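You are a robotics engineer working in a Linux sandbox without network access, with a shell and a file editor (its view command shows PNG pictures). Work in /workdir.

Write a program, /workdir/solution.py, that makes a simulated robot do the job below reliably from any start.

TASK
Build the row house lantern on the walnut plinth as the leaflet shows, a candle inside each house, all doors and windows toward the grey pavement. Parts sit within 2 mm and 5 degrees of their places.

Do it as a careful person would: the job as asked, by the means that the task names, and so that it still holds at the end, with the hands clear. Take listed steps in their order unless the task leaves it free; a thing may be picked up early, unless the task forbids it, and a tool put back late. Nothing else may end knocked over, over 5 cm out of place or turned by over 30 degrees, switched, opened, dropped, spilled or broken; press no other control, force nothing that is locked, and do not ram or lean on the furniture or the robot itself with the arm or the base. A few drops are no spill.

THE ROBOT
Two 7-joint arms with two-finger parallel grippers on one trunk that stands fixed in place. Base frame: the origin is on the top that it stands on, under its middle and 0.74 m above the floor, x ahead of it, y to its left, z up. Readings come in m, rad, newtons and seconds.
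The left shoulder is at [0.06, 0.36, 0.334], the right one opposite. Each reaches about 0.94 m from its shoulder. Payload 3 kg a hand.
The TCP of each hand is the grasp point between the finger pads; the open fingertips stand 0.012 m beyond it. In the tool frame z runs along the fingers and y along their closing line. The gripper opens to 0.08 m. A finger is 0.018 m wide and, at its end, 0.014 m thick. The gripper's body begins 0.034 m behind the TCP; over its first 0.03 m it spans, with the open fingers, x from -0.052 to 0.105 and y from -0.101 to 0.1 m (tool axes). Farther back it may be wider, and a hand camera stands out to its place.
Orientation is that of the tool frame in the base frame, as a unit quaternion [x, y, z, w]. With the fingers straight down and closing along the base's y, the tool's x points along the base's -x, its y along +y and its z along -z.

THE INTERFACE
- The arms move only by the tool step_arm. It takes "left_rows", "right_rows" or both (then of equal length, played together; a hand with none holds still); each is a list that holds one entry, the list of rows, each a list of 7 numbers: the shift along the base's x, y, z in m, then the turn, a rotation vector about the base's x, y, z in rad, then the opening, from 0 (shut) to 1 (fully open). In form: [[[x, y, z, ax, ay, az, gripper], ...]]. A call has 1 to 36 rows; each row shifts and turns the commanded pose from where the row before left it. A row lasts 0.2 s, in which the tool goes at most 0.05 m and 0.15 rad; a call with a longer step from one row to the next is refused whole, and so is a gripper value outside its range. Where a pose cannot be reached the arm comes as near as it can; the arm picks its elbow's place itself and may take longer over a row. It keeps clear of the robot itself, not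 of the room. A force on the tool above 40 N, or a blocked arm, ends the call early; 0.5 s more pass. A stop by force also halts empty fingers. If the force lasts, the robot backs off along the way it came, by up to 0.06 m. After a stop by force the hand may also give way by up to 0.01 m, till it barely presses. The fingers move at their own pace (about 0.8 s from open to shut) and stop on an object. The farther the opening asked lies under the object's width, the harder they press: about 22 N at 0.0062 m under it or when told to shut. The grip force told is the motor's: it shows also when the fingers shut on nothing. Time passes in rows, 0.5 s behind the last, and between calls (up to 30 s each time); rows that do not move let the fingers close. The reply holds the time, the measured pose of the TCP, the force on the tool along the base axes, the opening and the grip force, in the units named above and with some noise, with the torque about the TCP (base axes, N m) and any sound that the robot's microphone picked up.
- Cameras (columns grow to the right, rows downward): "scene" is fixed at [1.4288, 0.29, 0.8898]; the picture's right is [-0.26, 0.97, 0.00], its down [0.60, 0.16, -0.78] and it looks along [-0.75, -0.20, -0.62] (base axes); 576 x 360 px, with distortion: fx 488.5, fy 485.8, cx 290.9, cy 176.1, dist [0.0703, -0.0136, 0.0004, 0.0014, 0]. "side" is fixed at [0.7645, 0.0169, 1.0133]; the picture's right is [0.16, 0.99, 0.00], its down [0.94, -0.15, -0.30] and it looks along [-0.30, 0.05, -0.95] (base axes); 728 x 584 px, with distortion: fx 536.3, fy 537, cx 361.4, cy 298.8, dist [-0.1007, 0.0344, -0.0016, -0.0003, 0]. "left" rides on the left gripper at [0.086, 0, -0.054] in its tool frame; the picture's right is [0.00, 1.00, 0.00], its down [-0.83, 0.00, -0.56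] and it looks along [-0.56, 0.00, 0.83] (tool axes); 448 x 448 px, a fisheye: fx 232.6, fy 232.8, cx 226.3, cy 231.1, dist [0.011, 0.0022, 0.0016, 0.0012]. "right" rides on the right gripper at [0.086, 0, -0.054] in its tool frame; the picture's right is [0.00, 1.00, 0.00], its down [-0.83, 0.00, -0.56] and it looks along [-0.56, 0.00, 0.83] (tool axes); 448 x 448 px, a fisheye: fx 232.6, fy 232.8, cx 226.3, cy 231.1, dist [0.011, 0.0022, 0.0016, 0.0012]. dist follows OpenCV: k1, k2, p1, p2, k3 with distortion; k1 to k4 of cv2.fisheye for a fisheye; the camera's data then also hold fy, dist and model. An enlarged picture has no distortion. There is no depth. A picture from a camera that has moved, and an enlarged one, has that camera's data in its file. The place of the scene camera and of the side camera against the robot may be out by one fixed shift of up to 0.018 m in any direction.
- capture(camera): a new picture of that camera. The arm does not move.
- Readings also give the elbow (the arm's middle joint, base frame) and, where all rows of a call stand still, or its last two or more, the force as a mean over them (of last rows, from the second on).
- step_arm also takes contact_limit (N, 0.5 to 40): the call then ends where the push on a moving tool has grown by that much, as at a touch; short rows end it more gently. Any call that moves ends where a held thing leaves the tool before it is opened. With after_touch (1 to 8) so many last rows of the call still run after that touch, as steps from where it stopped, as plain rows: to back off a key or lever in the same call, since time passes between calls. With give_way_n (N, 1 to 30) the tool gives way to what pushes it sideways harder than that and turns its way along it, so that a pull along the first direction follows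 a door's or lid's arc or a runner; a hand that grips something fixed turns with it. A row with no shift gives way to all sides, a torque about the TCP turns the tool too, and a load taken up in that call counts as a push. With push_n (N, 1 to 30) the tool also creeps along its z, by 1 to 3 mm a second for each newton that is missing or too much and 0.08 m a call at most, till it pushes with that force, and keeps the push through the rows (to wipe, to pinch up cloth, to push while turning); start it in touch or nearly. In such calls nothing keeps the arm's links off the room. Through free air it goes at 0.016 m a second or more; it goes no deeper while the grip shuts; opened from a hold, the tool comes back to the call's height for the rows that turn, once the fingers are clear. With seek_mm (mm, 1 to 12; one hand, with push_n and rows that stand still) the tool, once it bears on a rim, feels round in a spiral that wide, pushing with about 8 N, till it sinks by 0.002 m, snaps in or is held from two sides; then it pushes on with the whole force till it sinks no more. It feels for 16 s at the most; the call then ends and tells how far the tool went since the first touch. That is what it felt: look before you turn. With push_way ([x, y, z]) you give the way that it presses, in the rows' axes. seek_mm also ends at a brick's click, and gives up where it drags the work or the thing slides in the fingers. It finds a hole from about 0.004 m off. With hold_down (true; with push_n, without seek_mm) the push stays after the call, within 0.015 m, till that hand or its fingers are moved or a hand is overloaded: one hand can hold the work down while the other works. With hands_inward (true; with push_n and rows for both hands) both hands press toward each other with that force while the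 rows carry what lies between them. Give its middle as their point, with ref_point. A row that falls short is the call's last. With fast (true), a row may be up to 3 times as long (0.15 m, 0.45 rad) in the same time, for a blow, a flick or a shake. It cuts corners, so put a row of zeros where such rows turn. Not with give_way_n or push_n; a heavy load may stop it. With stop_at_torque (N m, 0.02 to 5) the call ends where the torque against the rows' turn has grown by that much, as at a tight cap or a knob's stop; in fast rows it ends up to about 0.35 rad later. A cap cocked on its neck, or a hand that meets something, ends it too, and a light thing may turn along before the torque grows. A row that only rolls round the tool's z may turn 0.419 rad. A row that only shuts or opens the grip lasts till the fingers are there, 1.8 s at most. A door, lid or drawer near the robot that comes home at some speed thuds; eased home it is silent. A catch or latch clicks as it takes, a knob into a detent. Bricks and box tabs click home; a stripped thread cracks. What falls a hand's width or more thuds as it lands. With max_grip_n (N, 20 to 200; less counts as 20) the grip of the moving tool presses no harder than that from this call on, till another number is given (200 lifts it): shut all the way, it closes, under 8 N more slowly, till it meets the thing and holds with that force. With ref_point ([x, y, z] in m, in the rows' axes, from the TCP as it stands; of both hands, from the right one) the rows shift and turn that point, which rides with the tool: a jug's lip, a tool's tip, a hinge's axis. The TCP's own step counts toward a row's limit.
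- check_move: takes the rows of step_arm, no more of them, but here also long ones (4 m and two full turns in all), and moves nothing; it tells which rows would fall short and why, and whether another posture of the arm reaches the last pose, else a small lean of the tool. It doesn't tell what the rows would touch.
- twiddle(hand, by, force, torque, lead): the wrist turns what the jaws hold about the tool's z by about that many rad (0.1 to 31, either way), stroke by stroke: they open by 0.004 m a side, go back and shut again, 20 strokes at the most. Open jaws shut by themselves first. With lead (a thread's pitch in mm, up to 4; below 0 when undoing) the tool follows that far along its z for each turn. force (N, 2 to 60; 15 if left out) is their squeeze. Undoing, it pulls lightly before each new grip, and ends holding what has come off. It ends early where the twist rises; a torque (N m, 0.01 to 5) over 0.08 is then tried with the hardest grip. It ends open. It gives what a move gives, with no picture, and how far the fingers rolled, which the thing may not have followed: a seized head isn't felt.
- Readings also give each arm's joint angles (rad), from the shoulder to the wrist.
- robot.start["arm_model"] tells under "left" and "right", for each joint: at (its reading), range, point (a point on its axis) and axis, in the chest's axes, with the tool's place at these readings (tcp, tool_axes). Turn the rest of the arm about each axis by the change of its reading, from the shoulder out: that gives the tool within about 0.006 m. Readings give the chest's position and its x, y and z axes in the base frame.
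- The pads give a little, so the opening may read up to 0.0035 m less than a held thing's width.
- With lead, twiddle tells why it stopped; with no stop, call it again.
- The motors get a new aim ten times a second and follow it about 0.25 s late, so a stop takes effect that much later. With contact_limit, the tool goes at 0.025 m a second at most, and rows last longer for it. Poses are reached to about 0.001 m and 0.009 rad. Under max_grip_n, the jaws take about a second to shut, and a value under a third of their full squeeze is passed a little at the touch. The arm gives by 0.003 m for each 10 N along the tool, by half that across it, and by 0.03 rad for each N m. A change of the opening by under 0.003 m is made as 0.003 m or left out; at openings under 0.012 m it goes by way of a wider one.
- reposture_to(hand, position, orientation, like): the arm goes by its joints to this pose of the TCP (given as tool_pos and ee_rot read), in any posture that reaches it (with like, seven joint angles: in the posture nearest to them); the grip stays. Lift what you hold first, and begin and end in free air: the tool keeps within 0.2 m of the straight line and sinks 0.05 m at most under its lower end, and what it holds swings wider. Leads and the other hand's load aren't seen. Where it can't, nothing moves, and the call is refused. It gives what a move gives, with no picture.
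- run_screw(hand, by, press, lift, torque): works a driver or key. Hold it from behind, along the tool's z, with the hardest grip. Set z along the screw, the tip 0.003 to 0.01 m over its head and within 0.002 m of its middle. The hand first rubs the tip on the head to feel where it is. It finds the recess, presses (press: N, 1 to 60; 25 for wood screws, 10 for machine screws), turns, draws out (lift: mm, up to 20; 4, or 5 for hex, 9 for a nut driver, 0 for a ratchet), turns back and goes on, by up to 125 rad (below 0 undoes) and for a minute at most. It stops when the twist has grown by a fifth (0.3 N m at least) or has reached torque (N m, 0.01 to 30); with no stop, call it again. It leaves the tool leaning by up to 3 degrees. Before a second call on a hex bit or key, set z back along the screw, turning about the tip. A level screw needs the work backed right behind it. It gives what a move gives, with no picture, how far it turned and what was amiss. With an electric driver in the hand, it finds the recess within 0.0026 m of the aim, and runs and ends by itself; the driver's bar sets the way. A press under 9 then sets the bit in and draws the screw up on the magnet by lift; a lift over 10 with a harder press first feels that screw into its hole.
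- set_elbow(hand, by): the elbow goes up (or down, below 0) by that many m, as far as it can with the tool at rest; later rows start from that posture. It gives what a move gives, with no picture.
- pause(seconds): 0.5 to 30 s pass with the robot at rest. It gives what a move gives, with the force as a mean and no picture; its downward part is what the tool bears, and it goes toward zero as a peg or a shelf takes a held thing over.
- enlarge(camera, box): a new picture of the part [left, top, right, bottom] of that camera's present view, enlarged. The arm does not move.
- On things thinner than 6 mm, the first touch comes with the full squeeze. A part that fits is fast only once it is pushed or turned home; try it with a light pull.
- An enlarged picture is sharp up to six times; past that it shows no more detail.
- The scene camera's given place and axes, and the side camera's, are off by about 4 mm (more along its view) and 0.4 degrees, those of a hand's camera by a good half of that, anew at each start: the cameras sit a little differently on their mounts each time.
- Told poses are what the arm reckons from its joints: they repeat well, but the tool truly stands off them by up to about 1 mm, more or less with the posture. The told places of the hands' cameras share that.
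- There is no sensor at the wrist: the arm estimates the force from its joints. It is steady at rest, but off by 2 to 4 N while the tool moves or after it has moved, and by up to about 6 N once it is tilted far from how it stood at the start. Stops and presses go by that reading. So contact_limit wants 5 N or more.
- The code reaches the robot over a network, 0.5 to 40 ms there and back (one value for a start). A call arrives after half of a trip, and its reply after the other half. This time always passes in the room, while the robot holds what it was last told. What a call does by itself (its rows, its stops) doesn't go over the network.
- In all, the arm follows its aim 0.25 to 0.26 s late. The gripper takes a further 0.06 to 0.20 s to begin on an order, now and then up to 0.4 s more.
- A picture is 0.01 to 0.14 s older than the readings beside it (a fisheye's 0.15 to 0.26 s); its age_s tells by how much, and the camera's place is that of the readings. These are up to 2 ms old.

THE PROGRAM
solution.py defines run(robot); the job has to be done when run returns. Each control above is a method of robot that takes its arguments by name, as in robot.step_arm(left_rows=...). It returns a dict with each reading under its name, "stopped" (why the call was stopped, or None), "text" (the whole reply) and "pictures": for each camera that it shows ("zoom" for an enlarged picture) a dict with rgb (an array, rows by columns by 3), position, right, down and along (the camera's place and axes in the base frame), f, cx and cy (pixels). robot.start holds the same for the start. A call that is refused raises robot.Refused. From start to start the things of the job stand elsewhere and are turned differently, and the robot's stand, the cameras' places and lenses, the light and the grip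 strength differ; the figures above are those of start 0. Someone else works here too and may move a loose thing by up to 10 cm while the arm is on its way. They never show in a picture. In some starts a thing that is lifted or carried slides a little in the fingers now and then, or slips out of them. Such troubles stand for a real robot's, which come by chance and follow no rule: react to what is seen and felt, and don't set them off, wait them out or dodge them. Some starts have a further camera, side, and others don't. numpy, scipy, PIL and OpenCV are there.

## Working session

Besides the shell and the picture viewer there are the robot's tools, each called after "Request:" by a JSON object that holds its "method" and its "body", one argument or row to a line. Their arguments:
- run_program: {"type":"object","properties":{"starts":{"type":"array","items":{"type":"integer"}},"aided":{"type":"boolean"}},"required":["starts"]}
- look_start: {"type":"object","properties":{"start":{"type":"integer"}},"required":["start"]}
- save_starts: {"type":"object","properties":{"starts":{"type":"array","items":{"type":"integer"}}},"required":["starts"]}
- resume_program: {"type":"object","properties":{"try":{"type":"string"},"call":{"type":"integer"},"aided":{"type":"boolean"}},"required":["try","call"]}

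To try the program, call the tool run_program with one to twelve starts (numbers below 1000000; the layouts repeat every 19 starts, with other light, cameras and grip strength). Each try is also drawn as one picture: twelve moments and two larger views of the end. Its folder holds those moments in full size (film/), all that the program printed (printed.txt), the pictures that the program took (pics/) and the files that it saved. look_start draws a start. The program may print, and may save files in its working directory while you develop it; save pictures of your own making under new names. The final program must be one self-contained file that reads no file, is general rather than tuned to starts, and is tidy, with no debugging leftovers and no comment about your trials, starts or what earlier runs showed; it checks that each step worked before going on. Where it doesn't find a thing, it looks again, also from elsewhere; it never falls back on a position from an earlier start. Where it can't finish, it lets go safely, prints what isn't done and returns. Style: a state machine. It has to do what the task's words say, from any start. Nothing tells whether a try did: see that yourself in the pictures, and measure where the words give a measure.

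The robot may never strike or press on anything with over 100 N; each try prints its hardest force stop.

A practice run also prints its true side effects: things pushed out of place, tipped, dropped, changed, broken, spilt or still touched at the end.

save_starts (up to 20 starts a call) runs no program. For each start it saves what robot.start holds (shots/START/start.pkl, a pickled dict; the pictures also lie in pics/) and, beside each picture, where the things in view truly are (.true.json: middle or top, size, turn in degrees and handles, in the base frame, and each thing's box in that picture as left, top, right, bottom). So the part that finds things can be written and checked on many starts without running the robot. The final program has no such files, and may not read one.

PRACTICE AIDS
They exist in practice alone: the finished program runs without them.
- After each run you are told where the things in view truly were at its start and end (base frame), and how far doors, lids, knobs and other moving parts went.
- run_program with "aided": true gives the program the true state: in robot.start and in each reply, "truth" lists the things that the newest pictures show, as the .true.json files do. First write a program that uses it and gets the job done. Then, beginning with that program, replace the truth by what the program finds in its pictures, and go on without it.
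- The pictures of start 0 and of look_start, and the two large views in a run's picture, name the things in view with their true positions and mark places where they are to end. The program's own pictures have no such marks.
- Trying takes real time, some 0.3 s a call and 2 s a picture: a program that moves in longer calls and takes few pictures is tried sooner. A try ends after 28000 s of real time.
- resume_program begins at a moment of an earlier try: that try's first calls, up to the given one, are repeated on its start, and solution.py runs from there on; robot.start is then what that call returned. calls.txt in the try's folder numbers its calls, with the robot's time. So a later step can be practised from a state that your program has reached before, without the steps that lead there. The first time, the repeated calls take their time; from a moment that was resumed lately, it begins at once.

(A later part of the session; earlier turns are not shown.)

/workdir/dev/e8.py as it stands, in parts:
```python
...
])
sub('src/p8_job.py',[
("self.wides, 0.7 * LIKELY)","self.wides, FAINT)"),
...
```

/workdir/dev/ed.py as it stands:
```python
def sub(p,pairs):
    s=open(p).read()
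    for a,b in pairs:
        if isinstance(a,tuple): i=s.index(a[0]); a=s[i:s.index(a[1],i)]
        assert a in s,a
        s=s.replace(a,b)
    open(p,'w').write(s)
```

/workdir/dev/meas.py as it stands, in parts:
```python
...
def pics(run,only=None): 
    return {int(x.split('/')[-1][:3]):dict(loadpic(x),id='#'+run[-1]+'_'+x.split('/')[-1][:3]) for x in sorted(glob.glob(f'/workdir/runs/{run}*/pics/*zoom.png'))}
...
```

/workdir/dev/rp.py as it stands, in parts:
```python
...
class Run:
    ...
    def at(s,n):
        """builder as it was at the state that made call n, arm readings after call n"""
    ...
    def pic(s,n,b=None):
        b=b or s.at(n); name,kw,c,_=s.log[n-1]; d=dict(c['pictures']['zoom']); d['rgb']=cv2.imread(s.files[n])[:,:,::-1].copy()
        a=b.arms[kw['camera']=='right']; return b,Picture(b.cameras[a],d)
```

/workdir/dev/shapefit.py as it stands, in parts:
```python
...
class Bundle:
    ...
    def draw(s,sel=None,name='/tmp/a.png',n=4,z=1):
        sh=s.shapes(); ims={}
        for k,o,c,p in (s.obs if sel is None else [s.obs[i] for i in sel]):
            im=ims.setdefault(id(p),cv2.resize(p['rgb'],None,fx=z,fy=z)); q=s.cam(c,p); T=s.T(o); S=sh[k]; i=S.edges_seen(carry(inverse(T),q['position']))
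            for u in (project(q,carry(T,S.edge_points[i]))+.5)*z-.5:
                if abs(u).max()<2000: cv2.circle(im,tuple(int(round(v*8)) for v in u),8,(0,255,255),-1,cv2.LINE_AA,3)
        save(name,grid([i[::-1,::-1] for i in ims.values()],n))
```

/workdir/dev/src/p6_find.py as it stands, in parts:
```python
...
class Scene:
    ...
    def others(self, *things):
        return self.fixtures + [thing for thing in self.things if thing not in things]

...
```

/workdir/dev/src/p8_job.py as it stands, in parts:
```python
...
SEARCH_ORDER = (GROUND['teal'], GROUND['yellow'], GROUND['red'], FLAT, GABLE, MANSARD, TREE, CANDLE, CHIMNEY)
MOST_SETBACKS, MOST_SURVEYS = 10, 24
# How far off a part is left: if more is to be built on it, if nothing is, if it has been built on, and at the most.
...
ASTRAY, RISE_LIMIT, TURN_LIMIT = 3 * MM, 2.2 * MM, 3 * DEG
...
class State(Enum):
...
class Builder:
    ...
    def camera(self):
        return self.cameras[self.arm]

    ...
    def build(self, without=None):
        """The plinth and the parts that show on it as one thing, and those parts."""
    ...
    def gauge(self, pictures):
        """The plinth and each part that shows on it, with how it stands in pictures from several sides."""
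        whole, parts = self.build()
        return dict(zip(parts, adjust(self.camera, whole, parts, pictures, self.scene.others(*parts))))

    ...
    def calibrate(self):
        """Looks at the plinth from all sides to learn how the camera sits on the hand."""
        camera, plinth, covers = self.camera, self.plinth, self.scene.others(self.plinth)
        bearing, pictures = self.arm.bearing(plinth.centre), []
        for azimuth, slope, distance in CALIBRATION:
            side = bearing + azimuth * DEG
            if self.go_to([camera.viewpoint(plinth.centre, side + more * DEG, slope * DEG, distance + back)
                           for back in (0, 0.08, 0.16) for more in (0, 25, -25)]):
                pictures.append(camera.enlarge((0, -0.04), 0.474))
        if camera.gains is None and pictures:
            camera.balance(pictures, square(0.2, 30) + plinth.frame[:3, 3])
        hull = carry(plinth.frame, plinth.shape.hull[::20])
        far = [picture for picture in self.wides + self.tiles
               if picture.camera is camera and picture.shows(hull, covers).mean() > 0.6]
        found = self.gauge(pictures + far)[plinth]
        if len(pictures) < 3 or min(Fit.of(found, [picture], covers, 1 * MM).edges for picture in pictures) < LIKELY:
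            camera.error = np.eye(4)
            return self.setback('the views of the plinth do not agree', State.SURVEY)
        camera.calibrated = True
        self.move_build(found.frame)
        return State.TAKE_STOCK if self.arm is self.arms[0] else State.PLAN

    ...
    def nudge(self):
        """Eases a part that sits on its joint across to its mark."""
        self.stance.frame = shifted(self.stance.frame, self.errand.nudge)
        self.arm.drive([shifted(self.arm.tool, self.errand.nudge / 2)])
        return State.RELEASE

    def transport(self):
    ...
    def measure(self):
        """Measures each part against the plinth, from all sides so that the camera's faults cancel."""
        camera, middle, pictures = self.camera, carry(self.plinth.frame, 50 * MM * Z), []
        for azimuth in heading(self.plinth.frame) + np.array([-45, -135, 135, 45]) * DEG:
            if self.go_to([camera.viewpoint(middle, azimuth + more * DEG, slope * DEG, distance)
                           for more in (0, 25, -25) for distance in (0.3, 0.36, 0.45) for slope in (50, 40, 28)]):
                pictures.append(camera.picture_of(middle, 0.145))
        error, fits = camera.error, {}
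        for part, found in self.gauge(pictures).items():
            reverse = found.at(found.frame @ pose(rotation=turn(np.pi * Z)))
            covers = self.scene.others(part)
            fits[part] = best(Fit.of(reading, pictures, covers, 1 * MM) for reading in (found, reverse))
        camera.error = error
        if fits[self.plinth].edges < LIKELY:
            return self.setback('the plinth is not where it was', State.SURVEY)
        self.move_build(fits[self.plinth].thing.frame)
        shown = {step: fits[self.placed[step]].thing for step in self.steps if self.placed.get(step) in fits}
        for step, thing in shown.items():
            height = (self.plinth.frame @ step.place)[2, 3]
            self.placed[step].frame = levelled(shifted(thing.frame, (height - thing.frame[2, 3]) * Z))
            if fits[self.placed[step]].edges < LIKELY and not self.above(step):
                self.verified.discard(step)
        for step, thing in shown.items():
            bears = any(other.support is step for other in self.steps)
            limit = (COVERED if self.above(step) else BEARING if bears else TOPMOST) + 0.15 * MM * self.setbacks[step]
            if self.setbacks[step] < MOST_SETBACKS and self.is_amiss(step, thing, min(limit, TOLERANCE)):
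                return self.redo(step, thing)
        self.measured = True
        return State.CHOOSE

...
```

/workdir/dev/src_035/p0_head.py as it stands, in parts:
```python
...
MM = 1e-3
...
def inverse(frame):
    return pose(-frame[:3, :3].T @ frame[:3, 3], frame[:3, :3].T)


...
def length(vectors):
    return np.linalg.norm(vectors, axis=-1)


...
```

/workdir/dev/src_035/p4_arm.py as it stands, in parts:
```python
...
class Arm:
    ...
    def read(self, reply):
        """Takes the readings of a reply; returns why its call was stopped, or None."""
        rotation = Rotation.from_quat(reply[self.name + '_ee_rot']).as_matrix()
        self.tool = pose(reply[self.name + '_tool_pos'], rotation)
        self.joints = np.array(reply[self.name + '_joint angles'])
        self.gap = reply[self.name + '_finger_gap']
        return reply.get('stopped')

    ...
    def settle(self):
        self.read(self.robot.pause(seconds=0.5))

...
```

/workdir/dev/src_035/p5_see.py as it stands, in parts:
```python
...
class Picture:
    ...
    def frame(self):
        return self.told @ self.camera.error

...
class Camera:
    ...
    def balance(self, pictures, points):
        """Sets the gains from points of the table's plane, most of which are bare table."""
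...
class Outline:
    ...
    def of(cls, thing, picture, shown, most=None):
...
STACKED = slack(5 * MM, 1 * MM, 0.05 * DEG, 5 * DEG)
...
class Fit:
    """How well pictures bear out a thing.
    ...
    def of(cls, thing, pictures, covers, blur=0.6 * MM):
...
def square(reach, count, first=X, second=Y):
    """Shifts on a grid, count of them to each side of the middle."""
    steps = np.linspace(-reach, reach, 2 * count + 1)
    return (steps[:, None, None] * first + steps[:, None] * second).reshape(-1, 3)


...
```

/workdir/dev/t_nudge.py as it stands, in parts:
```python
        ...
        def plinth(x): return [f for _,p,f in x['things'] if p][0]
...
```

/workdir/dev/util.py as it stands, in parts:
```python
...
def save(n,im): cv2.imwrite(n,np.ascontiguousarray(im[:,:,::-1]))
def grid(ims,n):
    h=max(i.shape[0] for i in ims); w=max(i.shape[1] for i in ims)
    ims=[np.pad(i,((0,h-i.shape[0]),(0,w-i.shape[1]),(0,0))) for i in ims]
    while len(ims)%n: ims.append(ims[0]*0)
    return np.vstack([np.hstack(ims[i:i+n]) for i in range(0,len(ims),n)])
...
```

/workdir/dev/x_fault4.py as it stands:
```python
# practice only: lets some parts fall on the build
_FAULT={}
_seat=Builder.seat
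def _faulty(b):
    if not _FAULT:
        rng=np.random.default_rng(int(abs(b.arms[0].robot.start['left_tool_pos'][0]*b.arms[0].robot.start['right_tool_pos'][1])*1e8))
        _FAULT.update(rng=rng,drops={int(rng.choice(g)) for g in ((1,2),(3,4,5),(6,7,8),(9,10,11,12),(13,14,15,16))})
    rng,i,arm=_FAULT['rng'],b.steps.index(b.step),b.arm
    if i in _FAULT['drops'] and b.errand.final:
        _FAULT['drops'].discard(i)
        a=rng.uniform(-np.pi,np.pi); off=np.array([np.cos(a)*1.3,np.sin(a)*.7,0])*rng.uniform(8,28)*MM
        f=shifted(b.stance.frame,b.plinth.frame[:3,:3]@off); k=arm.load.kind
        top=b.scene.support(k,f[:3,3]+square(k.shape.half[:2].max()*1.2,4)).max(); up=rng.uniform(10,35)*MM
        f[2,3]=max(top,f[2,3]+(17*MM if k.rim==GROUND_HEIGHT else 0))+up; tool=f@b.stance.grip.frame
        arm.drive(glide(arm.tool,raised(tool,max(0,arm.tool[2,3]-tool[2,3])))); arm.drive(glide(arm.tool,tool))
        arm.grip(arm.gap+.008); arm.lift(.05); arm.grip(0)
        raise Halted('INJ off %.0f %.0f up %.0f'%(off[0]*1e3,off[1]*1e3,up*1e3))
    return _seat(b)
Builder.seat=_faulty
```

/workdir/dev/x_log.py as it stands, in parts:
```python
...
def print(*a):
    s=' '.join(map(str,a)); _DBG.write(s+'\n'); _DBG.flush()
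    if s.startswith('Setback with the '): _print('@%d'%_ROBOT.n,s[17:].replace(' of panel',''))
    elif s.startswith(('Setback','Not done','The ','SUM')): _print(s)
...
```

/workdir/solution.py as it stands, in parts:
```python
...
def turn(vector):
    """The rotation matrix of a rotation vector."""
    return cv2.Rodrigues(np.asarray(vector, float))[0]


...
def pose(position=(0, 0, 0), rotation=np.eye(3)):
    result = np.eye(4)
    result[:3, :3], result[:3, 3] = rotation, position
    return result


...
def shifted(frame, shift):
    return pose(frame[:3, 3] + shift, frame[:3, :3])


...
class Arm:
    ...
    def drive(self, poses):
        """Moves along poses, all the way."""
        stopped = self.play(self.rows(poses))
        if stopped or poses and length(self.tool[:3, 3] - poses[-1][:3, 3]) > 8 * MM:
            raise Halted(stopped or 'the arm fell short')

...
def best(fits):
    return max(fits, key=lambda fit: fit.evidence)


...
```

```bash
cd /workdir/dev; cat > t_lock.py <<'EOF'
from rp import *
def check(name,n_before):
    r=Run(name); S=r.snaps; i=[k for k,s in enumerate(S) if s['state']=='measure' and s['n']>=n_before][0]
    calls=[n for n in r.files if S[i]['n']<n<=S[i+1]['n']]; b=r.at(calls[0]); pics=[]
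    for n in calls:
        b.arm.read([c for _,_,c,_ in r.log[:n] if isinstance(c,dict) and 'left_tool_pos' in c][-1]); pics.append(r.pic(n,b)[1])
    t=time.time(); res=b.gauge(pics); P=res[b.plinth].frame; out=[]
    for k,s in enumerate(b.steps):
        if b.placed.get(s) in res:
            part=b.placed[s]; f=res[part]; cov=b.scene.others(part); g=settle(f,pics,cov,3*MM,STACKED); rel=lambda x,P=P:(inverse(P@s.place)@x.frame)[:3,3]*1e3
            a,c=Fit.of(f,pics,cov,MM),Fit.of(g,pics,cov,MM)
            if length(rel(f)-rel(g))>.25: out.append('%d init %s: %s e%.2f ev%.0f -> %s e%.2f ev%.0f'%(k,rel(part,b.plinth.frame).round(1),rel(f).round(1),a.edges,a.evidence*1e3,rel(g).round(1),c.edges,c.evidence*1e3))
    print(name,S[i]['n'],len(pics),'%.1fs'%(time.time()-t),*out,sep='  ',flush=True)
for name in sys.argv[1:]:
    r=Run(name)
    for s in r.snaps:
        if s['state']=='measure': check(name,s['n'])
    print([(s['n'],*([f for _,p,f in s['things'] if p][0][:2,3]*1e3).round(1).tolist()) for p,s in zip(r.snaps,r.snaps[1:]) if p['state']=='measure'])
EOF
(OMP_NUM_THREADS=1 python3 t_lock.py 038_start211 > /tmp/l1.txt 2>&1 &  OMP_NUM_THREADS=1 python3 t_lock.py 038_start234 > /tmp/l2.txt 2>&1; wait); cut -c1-420 /tmp/l1.txt /tmp/l2.txt | grep -E "init|\[\(|Error|Trace"; tail -3 /tmp/l1.txt | cut -c1-100
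```

```text
038_start211  680  4  4.7s  7 init [ 1.3 -0.4  0.1]: [2.1 0.1 0.3] e0.54 ev637 -> [-0.7  0.2  0.3] e0.69 ev1151
038_start211  789  4  5.3s  7 init [-0.9  0.3  0. ]: [-0.1  0.5  0. ] e0.53 ev228 -> [-0.1  0.7 -0.4] e0.53 ev225
038_start211  951  4  6.8s  7 init [-0.   0.2  0. ]: [-0.1  0.3  1. ] e0.55 ev198 -> [-0.1  0.4  1.2] e0.55 ev195
038_start211  1003  4  6.7s  7 init [-0.1  0.3  0. ]: [-0.   0.2  0.9] e0.53 ev170 -> [-0.1  0.4  1.4] e0.54 ev189  9 init [-0.8  0.5  0. ]: [-0.9  0.4  0.9] e0.68 ev373 -> [-0.8  0.3  1.1] e0.67 ev373
038_start211  1041  4  6.8s  7 init [-0.   0.2  0. ]: [-0.   0.2  0.7] e0.55 ev182 -> [-0.   0.3  0.4] e0.55 ev190
038_start211  1085  4  6.7s  7 init [-0.   0.2  0. ]: [-0.1  0.1  0.7] e0.56 ev208 -> [-0.1  0.4  1.3] e0.55 ev202
038_start211  1171  4  7.2s  9 init [-0.2  0.1  0. ]: [-0.2  0.2  0.8] e0.67 ev339 -> [-0.4  0.2  0.9] e0.67 ev339
038_start211  1212  4  7.7s  7 init [-0.   0.3  0. ]: [-0.1  0.2  1. ] e0.54 ev192 -> [-0.1  0.3  1.2] e0.54 ev193
038_start211  1286  4  8.0s  5 init [0.1 0.  0. ]: [ 0.1  0.1 -0.8] e0.65 ev388 -> [-0.1  0.3 -1.2] e0.59 ev250  7 init [-0.1  0.2  0. ]: [-0.   0.4  1. ] e0.57 ev211 -> [-0.1  0.6  1.3] e0.56 ev206
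038_start211  1365  4  8.6s  4 init [-0.6  0.6  0. ]: [-0.6  0.6 -1. ] e0.68 ev378 -> [-0.7  0.6 -1.3] e0.66 ev287  5 init [0.1 0.1 0. ]: [ 0.   0.1 -1. ] e0.64 ev382 -> [-0.1  0.3 -1.4] e0.59 ev258
038_start211  1411  4  8.5s  5 init [0.  0.1 0. ]: [ 0.   0.1 -1. ] e0.69 ev413 -> [-0.2  0.2 -1.3] e0.64 ev280
038_start211  1456  4  9.4s  7 init [-0.1  0.3  0. ]: [-0.1  0.3  0.4] e0.53 ev181 -> [-0.1  0.6  0.9] e0.53 ev182
038_start211  1499  4  9.4s  4 init [-0.6  0.6  0. ]: [-0.6  0.6 -1. ] e0.68 ev370 -> [-0.6  0.6 -1.3] e0.65 ev282  5 init [-0.   0.1  0. ]: [-0.   0.1 -1. ] e0.65 ev383 -> [-0.2  0.3 -1.4] e0.59 ev254
[(186, 445.0, 34.7), (234, 445.1, 35.0), (361, 445.2, 35.2), (401, 445.4, 35.6), (547, 445.4, 35.4), (642, 445.2, 35.7), (696, 445.3, 35.3), (747, 444.4, 35.8), (805, 444.3, 35.4), (845, 444.3, 35.5), (968, 444.2, 35.4), (1020, 444.3, 35.5), (1058, 444.2, 35.5), (1102, 444.2, 35.4), (1188, 444.3, 35.5), (1229, 444.2, 35.5), (1303, 444.1, 35.4), (1382, 444.0, 35.2), (1428, 444.1, 35.3), (1473, 444.2, 35.3), (1516, 444
038_start234  772  4  4.5s  8 init [-1.7 -0.   0.4]: [-1.7 -0.3  0.5] e0.64 ev998 -> [ 0.1 -0.2  0.1] e0.70 ev1233
038_start234  1599  4  8.7s  7 init [-0.3 -0.2  0. ]: [-0.5 -0.4 -0.2] e0.59 ev237 -> [-0.5 -0.3 -0.5] e0.58 ev230
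[(188, 418.1, 37.5), (229, 417.4, 37.5), (267, 417.5, 37.7), (318, 417.6, 37.7), (461, 417.8, 38.1), (500, 418.1, 37.5), (543, 417.8, 37.4), (654, 417.7, 37.5), (707, 417.9, 37.3), (749, 417.8, 37.2), (789, 417.9, 37.2), (834, 417.8, 37.4), (896, 417.7, 37.7), (932, 417.8, 37.8), (1036, 417.7, 37.5), (1143, 417.7, 37.7), (1192, 417.7, 37.4), (1240, 417.6, 37.7), (1343, 417.9, 37.6), (1379, 417.8, 37.4), (1449, 417.6,
038_start211  1456  4  9.4s  7 init [-0.1  0.3  0. ]: [-0.1  0.3  0.4] e0.53 ev181 -> [-0.1  0.6  0.
038_start211  1499  4  9.4s  4 init [-0.6  0.6  0. ]: [-0.6  0.6 -1. ] e0.68 ev370 -> [-0.6  0.6 -1.
[(186, 445.0, 34.7), (234, 445.1, 35.0), (361, 445.2, 35.2), (401, 445.4, 35.6), (547, 445.4, 35.4),
```

```bash
cd /workdir/dev; cat > /tmp/e4.py <<'EOF'
from ed import sub
sub('src/p8_job.py',[('''        self.stance.frame = shifted(self.stance.frame, self.errand.nudge)
        self.arm.drive([shifted(self.arm.tool, self.errand.nudge / 2)])
        return State.RELEASE
''','''        stance, tool = self.stance, shifted(self.stance.tool, self.errand.nudge)
        stance.frame = self.plinth.frame @ self.step.place
        stance.grip = replace(stance.grip, frame=inverse(stance.frame) @ tool)
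        self.arm.drive([shifted(self.arm.tool, self.errand.nudge / 2)])
        return State.RELEASE
'''),
('''            reverse = found.at(found.frame @ pose(rotation=turn(np.pi * Z)))
            covers = self.scene.others(part)
            fits[part] = best(Fit.of(reading, pictures, covers, 1 * MM) for reading in (found, reverse))
''','''            covers = self.scene.others(part)
            readings = [found, found.at(found.frame @ pose(rotation=turn(np.pi * Z)))]
            readings += [settle(found, pictures, covers, ASTRAY, STACKED)] if part.kind.pads else []
            fits[part] = best(Fit.of(reading, pictures, covers, 1 * MM) for reading in readings)
''')])
EOF
PYTHONPATH=. python3 /tmp/e4.py; rm -rf src_038; cp -r src src_038; python3 build.py src/p*.py x_fault4.py x_log.py; python3 -c "import ast;ast.parse(open('/workdir/solution.py').read())"
```

```text
(no output)
```

Request:
{"method": "run_program", "body": {
  "starts": [201,203,204,206]
}}

```text
start 201: the program ran to its end; ended at 3822 s after 1803 calls; force stops 0; side effects: rh red on the floor; picture: runs/039_start201/film.png
truly, at the start (base frame, m): walnut plinth middle [0.427, -0.023, 0.013], turned 103.0 degrees; battery candle middle [0.486, 0.245, 0.021], turned 43.0 degrees; red ground floor piece middle [0.179, -0.265, 0.029], turned 180.0 degrees; red upper floor piece middle [0.292, -0.161, 0.026], turned 41.0 degrees; gable roof piece middle [0.599, 0.132, 0.023], turned 46.0 degrees; battery candle middle [0.627, 0.209, 0.021], turned -90.0 degrees; teal ground floor piece middle [0.116, -0.213, 0.029], turned 40.0 degrees; teal upper floor piece middle [0.185, -0.043, 0.026], turned 39.0 degrees; teal upper floor piece middle [0.123, -0.098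, 0.026], turned 44.0 degrees; flat roof piece middle [0.239, -0.102, 0.017], turned 41.0 degrees; chimney pot middle [0.636, 0.334, 0.016], turned -115.0 degrees; battery candle middle [0.658, 0.29, 0.021], turned -56.0 degrees; yellow ground floor piece middle [0.177, -0.158, 0.029], turned 42.0 degrees; yellow upper floor piece middle [0.542, 0.189, 0.026], turned 47.0 degrees; mansard roof piece middle [0.062, -0.154, 0.023], turned 42.0 degrees; chimney pot middle [0.47, 0.347, 0.011], turned -159.0 degrees
truly, at the end (base frame, m): walnut plinth middle [0.427, -0.023, 0.013], turned 103.0 degrees; battery candle middle [0.436, -0.082, 0.032], turned 8.0 degrees; red ground floor piece middle [0.435, -0.081, 0.04], turned 103.0 degrees; red upper floor piece middle [0.798, -0.233, -0.719], turned 134.0 degrees; gable roof piece middle [0.599, 0.132, 0.023], turned 46.0 degrees; battery candle middle [0.422, -0.025, 0.032], turned -125.0 degrees; teal ground floor piece middle [0.423, -0.024, 0.04], turned 103.0 degrees; teal upper floor piece middle [0.422, -0.024, 0.079], turned 103.0 degrees; teal upper floor piece middle [0.123, -0.098, 0.026], turned 44.0 degrees; flat roof piece middle [0.239, -0.102, 0.017], turned 41.0 degrees; chimney pot middle [0.636, 0.334, 0.016], turned -115.0 degrees; battery candle middle [0.409, 0.033, 0.032], turned -113.0 degrees; yellow ground floor piece middle [0.409, 0.032, 0.04], turned 103.0 degrees; yellow upper floor piece middle [0.409, 0.033, 0.079], turned 103.0 degrees; mansard roof piece middle [0.062, -0.154, 0.023], turned 42.0 degrees; chimney pot middle [0.47, 0.347, 0.011], turned -159.0 degrees
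@146 candle 2: INJ off 24 6 up 28
@237 candle 2: a part is set aside
@290 candle 2: a part is set aside
@312 candle 2: the fingers do not hold it
@321 candle 2: the part has gone
@493 teal ground floor 3: INJ off 19 10 up 32
@584 teal ground floor 3: a part is set aside
@618 teal ground floor 3: a part is set aside
@732 red upper floor 4: INJ off -34 -2 up 11
@959 red upper floor 4: no such part is to be seen
@1044 red upper floor 4: no such part is to be seen
@1215 red upper floor 4: no such part is to be seen
@1304 red upper floor 4: no such part is to be seen
@1385 red upper floor 4: no such part is to be seen
@1474 red upper floor 4: no such part is to be seen
@1548 red upper floor 4: no such part is to be seen
@1624 red upper floor 4: no such part is to be seen
@1698 red upper floor 4: no such part is to be seen
Not done: the red upper floor of panel 4, the teal upper floor of panel 5, the gable roof of panel 6, the mansard roof of panel 6, the flat roof of panel 6, the chimney pot of panel 7, the chimney pot of panel 7, the tree of panel 8, the tree of panel 8
SUM calls 1803 t 3822 real 5819 maxcpu 294 rss 266 worst 0.8 0.0 teal upper floor

start 203: the program ran to its end; ended at 2444 s after 1600 calls; force stops 0; side effects: none; picture: runs/039_start203/film.png
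truly, at the start (base frame, m): walnut plinth middle [0.388, 0.056, 0.013], turned -167.0 degrees; battery candle middle [0.486, 0.245, 0.021], turned 43.0 degrees; red ground floor piece middle [0.217, -0.247, 0.029], turned -114.0 degrees; red upper floor piece middle [0.306, -0.161, 0.026], turned 44.0 degrees; gable roof piece middle [0.599, 0.132, 0.023], turned 46.0 degrees; battery candle middle [0.702, 0.128, 0.016], turned 127.0 degrees; teal ground floor piece middle [0.132, -0.221, 0.029], turned 42.0 degrees; teal upper floor piece middle [0.193, -0.047, 0.026], turned 42.0 degrees; teal upper floor piece middle [0.134, -0.106, 0.026], turned 47.0 degrees; flat roof piece middle [0.25, -0.104, 0.017], turned 44.0 degrees; chimney pot middle [0.651, 0.16, 0.016], turned 32.0 degrees; battery candle middle [0.771, 0.201, 0.016], turned 169.0 degrees; yellow ground floor piece middle [0.191, -0.163, 0.029], turned 45.0 degrees; yellow upper floor piece middle [0.542, 0.189, 0.026], turned 47.0 degrees; mansard roof piece middle [0.076, -0.165, 0.023], turned 45.0 degrees; chimney pot middle [0.537, 0.283, 0.016], turned 39.0 degrees
truly, at the end (base frame, m): walnut plinth middle [0.388, 0.056, 0.013], turned -167.0 degrees; battery candle middle [0.447, 0.064, 0.032], turned 10.0 degrees; red ground floor piece middle [0.446, 0.064, 0.04], turned -167.0 degrees; red upper floor piece middle [0.446, 0.063, 0.079], turned -167.0 degrees; gable roof piece middle [0.446, 0.064, 0.112], turned -168.0 degrees; battery candle middle [0.332, 0.038, 0.032], turned 172.0 degrees; teal ground floor piece middle [0.389, 0.051, 0.04], turned -167.0 degrees; teal upper floor piece middle [0.389, 0.051, 0.079], turned -167.0 degrees; teal upper floor piece middle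 [0.389, 0.051, 0.115], turned -168.0 degrees; flat roof piece middle [0.389, 0.051, 0.142], turned -167.0 degrees; chimney pot middle [0.38, 0.038, 0.155], turned 20.0 degrees; battery candle middle [0.388, 0.051, 0.032], turned 168.0 degrees; yellow ground floor piece middle [0.333, 0.038, 0.04], turned -167.0 degrees; yellow upper floor piece middle [0.332, 0.038, 0.079], turned -167.0 degrees; mansard roof piece middle [0.332, 0.037, 0.112], turned -167.0 degrees; chimney pot middle [0.343, 0.027, 0.132], turned 69.0 degrees
@119 candle 2: INJ off -11 -16 up 30
@212 candle 2: a part is set aside
@239 candle 2: the part has gone
@407 red ground floor 3: INJ off 20 -7 up 21
@497 red ground floor 3: a part is set aside
@737 yellow upper floor 4: INJ off -15 14 up 30
@827 yellow upper floor 4: a part is set aside
@860 yellow upper floor 4: a part is set aside
@933 teal upper floor 5: INJ off -17 -11 up 15
@1015 teal upper floor 5: a part is set aside
@1143 mansard roof 6: a part is set aside
@1352 tree 8: INJ off 4 12 up 22
@1369 tree 8: it is not in its place
@1499 tree 8: a part is set aside
The lantern is built.
SUM calls 1600 t 2444 real 2780 maxcpu 75 rss 324 worst 1.2 0.1 chimney pot

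start 204: the program ran to its end; ended at 1922 s after 1145 calls; force stops 0; side effects: none; picture: runs/039_start204/film.png
truly, at the start (base frame, m): walnut plinth middle [0.406, 0.023, 0.013], turned 156.0 degrees; battery candle middle [0.486, 0.245, 0.021], turned 43.0 degrees; red ground floor piece middle [0.237, -0.198, 0.029], turned 48.0 degrees; red upper floor piece middle [0.293, -0.136, 0.026], turned 47.0 degrees; gable roof piece middle [0.599, 0.132, 0.023], turned 46.0 degrees; battery candle middle [0.69, 0.263, 0.021], turned 26.0 degrees; teal ground floor piece middle [0.123, -0.206, 0.029], turned 46.0 degrees; teal upper floor piece middle [0.174, -0.029, 0.026], turned 45.0 degrees; teal upper floor piece middle [0.118, -0.091, 0.026], turned 50.0 degrees; flat roof piece middle [0.233, -0.083, 0.017], turned 47.0 degrees; chimney pot middle [0.586, 0.374, 0.016], turned -43.0 degrees; battery candle middle [0.658, 0.191, 0.021], turned 48.0 degrees; yellow ground floor piece middle [0.178, -0.145, 0.029], turned 48.0 degrees; yellow upper floor piece middle [0.542, 0.189, 0.026], turned 47.0 degrees; mansard roof piece middle [0.063, -0.153, 0.023], turned 48.0 degrees; chimney pot middle [0.76, 0.189, 0.011], turned 121.0 degrees
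truly, at the end (base frame, m): walnut plinth middle [0.406, 0.024, 0.013], turned 155.0 degrees; battery candle middle [0.456, -0.004, 0.032], turned 8.0 degrees; red ground floor piece middle [0.456, -0.004, 0.04], turned 156.0 degrees; red upper floor piece middle [0.456, -0.004, 0.079], turned 156.0 degrees; gable roof piece middle [0.599, 0.132, 0.023], turned 46.0 degrees; battery candle middle [0.35, 0.045, 0.032], turned -133.0 degrees; teal ground floor piece middle [0.403, 0.02, 0.04], turned 155.0 degrees; teal upper floor piece middle [0.403, 0.02, 0.079], turned 155.0 degrees; teal upper floor piece middle [0.118, -0.091, 0.026], turned 50.0 degrees; flat roof piece middle [0.233, -0.083, 0.017], turned 47.0 degrees; chimney pot middle [0.586, 0.374, 0.016], turned -43.0 degrees; battery candle middle [0.403, 0.019, 0.032], turned 37.0 degrees; yellow ground floor piece middle [0.351, 0.043, 0.04], turned 156.0 degrees; yellow upper floor piece middle [0.423, -0.108, 0.021], turned -43.0 degrees; mansard roof piece middle [0.063, -0.153, 0.023], turned 48.0 degrees; chimney pot middle [0.76, 0.189, 0.011], turned 121.0 degrees
@192 candle 2: INJ off -9 -8 up 34
@209 candle 2: it is 9.0 mm and 18.2 degrees off
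@250 candle 2: a part is set aside
@380 teal ground floor 3: INJ off -13 -5 up 20
@398 teal ground floor 3: it is 7.1 mm and 8.4 degrees off
@427 teal ground floor 3: a part is set aside
@648 yellow upper floor 4: INJ off 16 -18 up 35
@741 yellow upper floor 4: a part is set aside
@770 yellow upper floor 4: a part is set aside
@784 yellow upper floor 4: it takes the other arm
@804 yellow upper floor 4: the views of the plinth do not agree
@877 yellow upper floor 4: it takes the other arm
@897 yellow upper floor 4: the views of the plinth do not agree
@970 yellow upper floor 4: it takes the other arm
@990 yellow upper floor 4: the views of the plinth do not agree
@1063 yellow upper floor 4: it takes the other arm
@1104 yellow upper floor 4: a part is set aside
Not done: the yellow upper floor of panel 4, the teal upper floor of panel 5, the gable roof of panel 6, the mansard roof of panel 6, the flat roof of panel 6, the chimney pot of panel 7, the chimney pot of panel 7, the tree of panel 8, the tree of panel 8
SUM calls 1145 t 1922 real 2486 maxcpu 217 rss 261 worst 0.8 0.1 red ground floor

start 206: the program ran to its end; ended at 2363 s after 1613 calls; force stops 0; side effects: none; picture: runs/039_start206/film.png
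truly, at the start (base frame, m): walnut plinth middle [0.432, 0.024, 0.013], turned -14.0 degrees; battery candle middle [0.486, 0.245, 0.021], turned 43.0 degrees; red ground floor piece middle [0.237, -0.221, 0.029], turned 43.0 degrees; red upper floor piece middle [0.298, -0.165, 0.026], turned 42.0 degrees; gable roof piece middle [0.599, 0.132, 0.023], turned 46.0 degrees; battery candle middle [0.713, 0.141, 0.016], turned -94.0 degrees; teal ground floor piece middle [0.122, -0.219, 0.029], turned 40.0 degrees; teal upper floor piece middle [0.189, -0.047, 0.026], turned 40.0 degrees; teal upper floor piece middle [0.128, -0.104, 0.026], turned 45.0 degrees; flat roof piece middle [0.244, -0.106, 0.017], turned 41.0 degrees; chimney pot middle [0.57, 0.28, 0.016], turned 97.0 degrees; battery candle middle [0.612, 0.231, 0.021], turned -100.0 degrees; yellow ground floor piece middle [0.183, -0.162, 0.029], turned 43.0 degrees; yellow upper floor piece middle [0.542, 0.189, 0.026], turned 47.0 degrees; mansard roof piece middle [0.068, -0.16, 0.023], turned 43.0 degrees; chimney pot middle [0.614, 0.323, 0.016], turned 123.0 degrees
truly, at the end (base frame, m): walnut plinth middle [0.432, 0.024, 0.013], turned -14.0 degrees; battery candle middle [0.378, 0.042, 0.032], turned -5.0 degrees; red ground floor piece middle [0.378, 0.043, 0.04], turned -14.0 degrees; red upper floor piece middle [0.377, 0.043, 0.079], turned -14.0 degrees; gable roof piece middle [0.377, 0.043, 0.112], turned -14.0 degrees; battery candle middle [0.49, 0.013, 0.032], turned -56.0 degrees; teal ground floor piece middle [0.434, 0.029, 0.04], turned -14.0 degrees; teal upper floor piece middle [0.434, 0.029, 0.079], turned -14.0 degrees; teal upper floor piece middle [0.434,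 0.029, 0.115], turned -14.0 degrees; flat roof piece middle [0.433, 0.029, 0.142], turned -14.0 degrees; chimney pot middle [0.485, 0.028, 0.132], turned 26.0 degrees; battery candle middle [0.434, 0.028, 0.032], turned -112.0 degrees; yellow ground floor piece middle [0.49, 0.014, 0.04], turned -14.0 degrees; yellow upper floor piece middle [0.49, 0.015, 0.079], turned -14.0 degrees; mansard roof piece middle [0.491, 0.015, 0.112], turned -14.0 degrees; chimney pot middle [0.447, 0.036, 0.155], turned 74.0 degrees
@156 candle 2: INJ off -23 13 up 33
@246 candle 2: a part is set aside
@418 yellow ground floor 3: INJ off -12 16 up 14
@509 yellow ground floor 3: a part is set aside
@548 yellow ground floor 3: a part is set aside
@632 red upper floor 4: INJ off 23 -5 up 24
@714 red upper floor 4: a part is set aside
@885 teal upper floor 5: INJ off 14 -11 up 29
@987 teal upper floor 5: a part is set aside
@1282 tree 8: there is no way to carry it
@1292 tree 8: a part is set aside
@1365 tree 8: INJ off 26 -12 up 14
@1433 gable roof 6: it is 1.7 mm and 0.1 degrees off
The lantern is built.
SUM calls 1613 t 2363 real 2825 maxcpu 205 rss 300 worst 0.7 0.3 chimney pot
```

```bash
cd /workdir; grep -A75 "INJ off 16 -18" runs/039_start204/debug.txt | grep -v -E "^    [0-9]+\(" | cut -c1-150 | head -62; echo ...; tail -32 runs/039_start204/debug.txt | grep -v -E "^    [0-9]+\(|^OFF" | cut -c1-150
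```

```text
Setback with the yellow upper floor of panel 4: INJ off 16 -18 up 35
survey>TAKE_STOCK n684 t1050 real1221 cpu1 20 things
    examine_freely@693 yellow upper floor 2 e0.66 p0.76 s1153 lean 180 
take_stock>MEASURE n693 t1075 real1318 cpu62 21 things
    gauge@711 4 views cam [0.2 1.9 0.2] [ 0.26 -0.02 -0.09] plinth e0.73 
measure>CHOOSE n711 t1134 real1355 cpu6 
choose>INSPECT n711 t1134 real1355 cpu0 == the yellow upper floor of panel 4
    examine@715 yellow upper floor 1 e0.33 p0.40 s966 lean 0 
    examine_freely@719 yellow upper floor 2 e0.67 p0.48 s1507 lean 180 
inspect>PLAN n719 t1150 real1439 cpu52 
plan>APPROACH n721 t1150 real1501 cpu31 left final=False az134 tilt20 gap64 at [ 0.006  0.    -0.014]
    refit@725 yellow upper floor e0.61 p0.89 s694 moved [-0.6 -0.4  0.8] 
    feel -0.5 force [0.4, -0.7, 1.5]
grasp>TRANSPORT n730 t1191 real1510 cpu0 gap 51.9
    held@736 e0.63 p0.95 s506 moved [-0.8  0.2 -0.8] turn 0.0 
    stopped@740: in row 10 (left hand): the force on the tool changed by as much as was asked; the 
    feel 4.6 force [-0.6, -1.5, 0.7]
Setback with the yellow upper floor of panel 4: a part is set aside
choose>INSPECT n741 t1210 real1539 cpu0 == the yellow upper floor of panel 4
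    examine@745 yellow ground floor 1 e0.45 p0.67 s882 lean 0 
    examine_freely@749 yellow upper floor 2 e0.72 p0.86 s1007 lean 180 
inspect>PLAN n749 t1221 real1629 cpu55 
plan>APPROACH n751 t1221 real1663 cpu12 left final=False az88 tilt-20 gap64 at [-0.02  -0.    -0.018]
    refit@755 yellow upper floor e0.78 p0.75 s319 moved [-0.3  1.1  0.3] 
    feel 0.4 force [0.6, -0.9, 0.5]
grasp>TRANSPORT n760 t1263 real1671 cpu0 gap 51.9
    held@765 e0.86 p0.83 s253 moved [ 0.2 -0.6  0.6] turn 0.0 
    stopped@769: in row 9 (left hand): the force on the tool changed by as much as was asked; the c
    feel 5.8 force [0.3, -2.2, 2.4]
Setback with the yellow upper floor of panel 4: a part is set aside
choose>INSPECT n770 t1279 real1690 cpu0 == the yellow upper floor of panel 4
    examine@774 yellow ground floor 1 e0.30 p0.52 s866 lean 0 
    examine_freely@778 yellow upper floor 2 e0.70 p0.54 s1091 lean 90 
inspect>PLAN n778 t1292 real1799 cpu60 
Setback with the yellow upper floor of panel 4: it takes the other arm
plan>CALIBRATE n784 t1334 real1848 cpu10 
    gauge@804 5 views cam [ 0.2  2.  -0.5] [ 0.01 -0.12  0.14] plinth e0.56 
Setback with the yellow upper floor of panel 4: the views of the plinth do not agree
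calibrate>SURVEY n804 t1359 real1874 cpu4 [0. 0. 0.] [0. 0. 0.]
survey>TAKE_STOCK n842 t1392 real1906 cpu1 21 things
take_stock>MEASURE n846 t1403 real1917 cpu4 21 things
    gauge@862 4 views cam [0.1 1.5 0.3] [0.23 0.01 0.01] plinth e0.71 
measure>CHOOSE n862 t1426 real1940 cpu5 
choose>INSPECT n862 t1426 real1940 cpu0 == the yellow upper floor of panel 4
    examine@866 yellow upper floor 1 e0.30 p0.47 s902 lean 0 
    examine_freely@871 yellow upper floor 2 e0.67 p0.73 s1000 lean 90 
inspect>PLAN n871 t1445 real2016 cpu55 
Setback with the yellow upper floor of panel 4: it takes the other arm
plan>CALIBRATE n877 t1491 real2047 cpu9 
    gauge@897 5 views cam [ 0.5  2.8 -0. ] [ 0.02 -0.08  0.1 ] plinth e0.59 
Setback with the yellow upper floor of panel 4: the views of the plinth do not agree
calibrate>SURVEY n897 t1516 real2069 cpu4 [0. 0. 0.] [0. 0. 0.]
survey>TAKE_STOCK n935 t1551 real2095 cpu1 21 things
take_stock>MEASURE n939 t1561 real2104 cpu4 21 things
    gauge@955 4 views cam [0.2 1.5 0. ] [0.22 0.   0.01] plinth e0.72 
choose>INSPECT n955 t1584 real2123 cpu0 == the yellow upper floor of panel 4
    examine@959 yellow ground floor 1 e0.31 p0.52 s866 lean 0 
    examine_freely@964 yellow upper floor 2 e0.67 p0.64 s1054 lean 90 
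inspect>PLAN n964 t1603 real2188 cpu53 
Setback with the yellow upper floor of panel 4: it takes the other arm
plan>CALIBRATE n970 t1648 real2218 cpu9 
    gauge@990 5 views cam [-0.   2.7 -0.5] [ 0.15 -0.04  0.29] plinth e0.58 
...
Setback with the yellow upper floor of panel 4: the views of the plinth do not agree
calibrate>SURVEY n990 t1673 real2236 cpu3 [0. 0. 0.] [0. 0. 0.]
survey>TAKE_STOCK n1028 t1706 real2261 cpu1 21 things
take_stock>MEASURE n1032 t1718 real2272 cpu4 21 things
    gauge@1048 4 views cam [0.3 1.7 0.2] [ 0.24 -0.   -0.01] plinth e0.72 
choose>INSPECT n1048 t1741 real2290 cpu0 == the yellow upper floor of panel 4
    examine@1052 yellow ground floor 1 e0.31 p0.52 s865 lean 0 
    examine_freely@1057 yellow upper floor 2 e0.68 p0.63 s1056 lean 90 
inspect>PLAN n1057 t1760 real2370 cpu54 
Setback with the yellow upper floor of panel 4: it takes the other arm
plan>CALIBRATE n1063 t1807 real2401 cpu9 
    gauge@1083 5 views cam [ 0.1  2.7 -1.5] [ 0.21  0.07 -0.14] plinth e0.62 
calibrate>PLAN n1083 t1832 real2420 cpu3 [ 0.1  2.7 -1.5] [ 0.21  0.07 -0.14]
plan>APPROACH n1085 t1832 real2428 cpu3 right final=False az90 tilt10 gap64 at [-0.03  -0.     0.017]
    refit@1089 yellow upper floor e0.51 p0.90 s591 moved [ 0.9 -2.   0.1] 
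    feel 0.1 force [-1.6, -0.9, -1.1]
grasp>TRANSPORT n1094 t1849 real2435 cpu0 gap 51.9
    held@1099 e0.77 p0.53 s685 moved [-4.8  0.6  5. ] turn 0.5 
    feel 0.6 force [1.4, -1.0, -2.1]
Setback with the yellow upper floor of panel 4: a part is set aside
choose>FINISH n1109 t1876 real2456 cpu0 == the yellow upper floor of panel 4
MEASURE 8 views; camera [-0.  -1.4 -2.6] [-0.23 -0.02 -0.11]
Not done: the yellow upper floor of panel 4, the teal upper floor of panel 5, the gable roof of panel 6, the mansard roof of panel 6, the flat roof of
SUM calls 1145 t 1922 real 2486 maxcpu 217 rss 261 worst 0.8 0.1 red ground floor
```

```bash
cd /workdir/dev; cat > /tmp/e5.py <<'EOF'
from ed import sub
sub('src/p8_job.py',[('''        camera, plinth, covers = self.camera, self.plinth, self.scene.others(self.plinth)
        bearing, pictures = self.arm.bearing(plinth.centre), []
''','''        camera, plinth, (whole, parts) = self.camera, self.plinth, self.build()
        covers, bearing, pictures = self.scene.others(*parts), self.arm.bearing(plinth.centre), []
'''),
('''        found = self.gauge(pictures + far)[plinth]
''','''        found = whole.at(self.gauge(pictures + far)[plinth].frame)
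'''),
('MOST_SETBACKS, MOST_SURVEYS = 10, 24','MOST_SETBACKS, MOST_SURVEYS = 14, 24')])
EOF
PYTHONPATH=. python3 /tmp/e5.py
cat > t_cal3.py <<'EOF'
from rp import *
for name in sys.argv[1:]:
    r=Run(name); S=r.snaps
    for i,s in enumerate(S):
        if s['state']!='calibrate' or not s['placed']: continue
        calls=[n for n in r.files if s['n']<n<=S[i+1]['n']]; b=r.at(calls[0]); b.scene.built=b.placed.values(); b.arm=b.arms[r.log[calls[0]-1][1]['camera']=='right']; pics=[]
        for n in calls:
            b.arm.read([c for _,_,c,_ in r.log[:n] if isinstance(c,dict) and 'left_tool_pos' in c][-1]); pics.append(r.pic(n,b)[1])
        if b.camera.gains is None: b.camera.balance(pics,square(.2,30)+b.plinth.frame[:3,3])
        whole,parts=b.build(); f=b.gauge(pics)[b.plinth]
        print(name,s['n'],b.arm.name,len(parts),'plinth',[round(Fit.of(f,[p],b.scene.others(b.plinth),MM).edges,2) for p in pics],'whole',[round(Fit.of(whole.at(f.frame),[p],b.scene.others(*parts),MM).edges,2) for p in pics])
EOF
OMP_NUM_THREADS=1 python3 t_cal3.py 039_start204 $(grep -l "other arm" ../runs/0[23]*/debug.txt | cut -d/ -f3 | grep -v 039_start204 | tail -4) 2>&1 | sed 's/np.float64//g' | cut -c1-200
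```

```text
039_start204 784 right 6 plinth [(0.55), (0.72), (0.34), (0.24), (0.74)] whole [(0.47), (0.55), (0.56), (0.46), (0.6)]
039_start204 877 right 6 plinth [(0.54), (0.72), (0.37), (0.38), (0.73)] whole [(0.47), (0.56), (0.57), (0.42), (0.57)]
039_start204 970 right 6 plinth [(0.55), (0.71), (0.42), (0.29), (0.73)] whole [(0.47), (0.55), (0.57), (0.42), (0.62)]
039_start204 1063 right 6 plinth [(0.59), (0.71), (0.47), (0.41), (0.75)] whole [(0.47), (0.53), (0.59), (0.4), (0.6)]
027_start70 327 right 4 plinth [(0.79), (0.85), (0.75), (0.87), (0.85)] whole [(0.77), (0.74), (0.76), (0.83), (0.78)]
027_start71 405 right 5 plinth [(0.79), (0.78), (0.92), (0.81), (0.96)] whole [(0.71), (0.6), (0.82), (0.75), (0.82)]
027_start72 420 right 5 plinth [(0.7), (0.63), (0.94), (0.74), (0.94)] whole [(0.68), (0.57), (0.86), (0.67), (0.78)]
027_start73 423 right 5 plinth [(0.75), (0.81), (0.92), (0.89), (0.95)] whole [(0.71), (0.68), (0.81), (0.75), (0.8)]
```

```bash
cd /workdir/dev; cat >> t_cal3.py <<'EOF'
        if s['n']==877:
            res=b.gauge(pics); save('/tmp/a.png',grid([np.ascontiguousarray(draw(p,list(res.values()),1)) for p in pics[2:5]],3))
            for p in pics: print([round(float(Fit.of(whole.at(shifted(f.frame,d*MM)),[p],b.scene.others(*parts),MM).edges),2) for d in (0*X,2*X,2*Y,4*X,4*Y,10*X)])
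EOF
OMP_NUM_THREADS=1 python3 t_cal3.py 039_start204 2>&1 | grep -v start204
```

```text
[0.49, 0.49, 0.48, 0.42, 0.4, 0.24]
[0.57, 0.53, 0.51, 0.43, 0.38, 0.31]
[0.61, 0.54, 0.56, 0.47, 0.41, 0.21]
[0.41, 0.48, 0.46, 0.5, 0.37, 0.24]
[0.57, 0.61, 0.53, 0.52, 0.41, 0.3]
```

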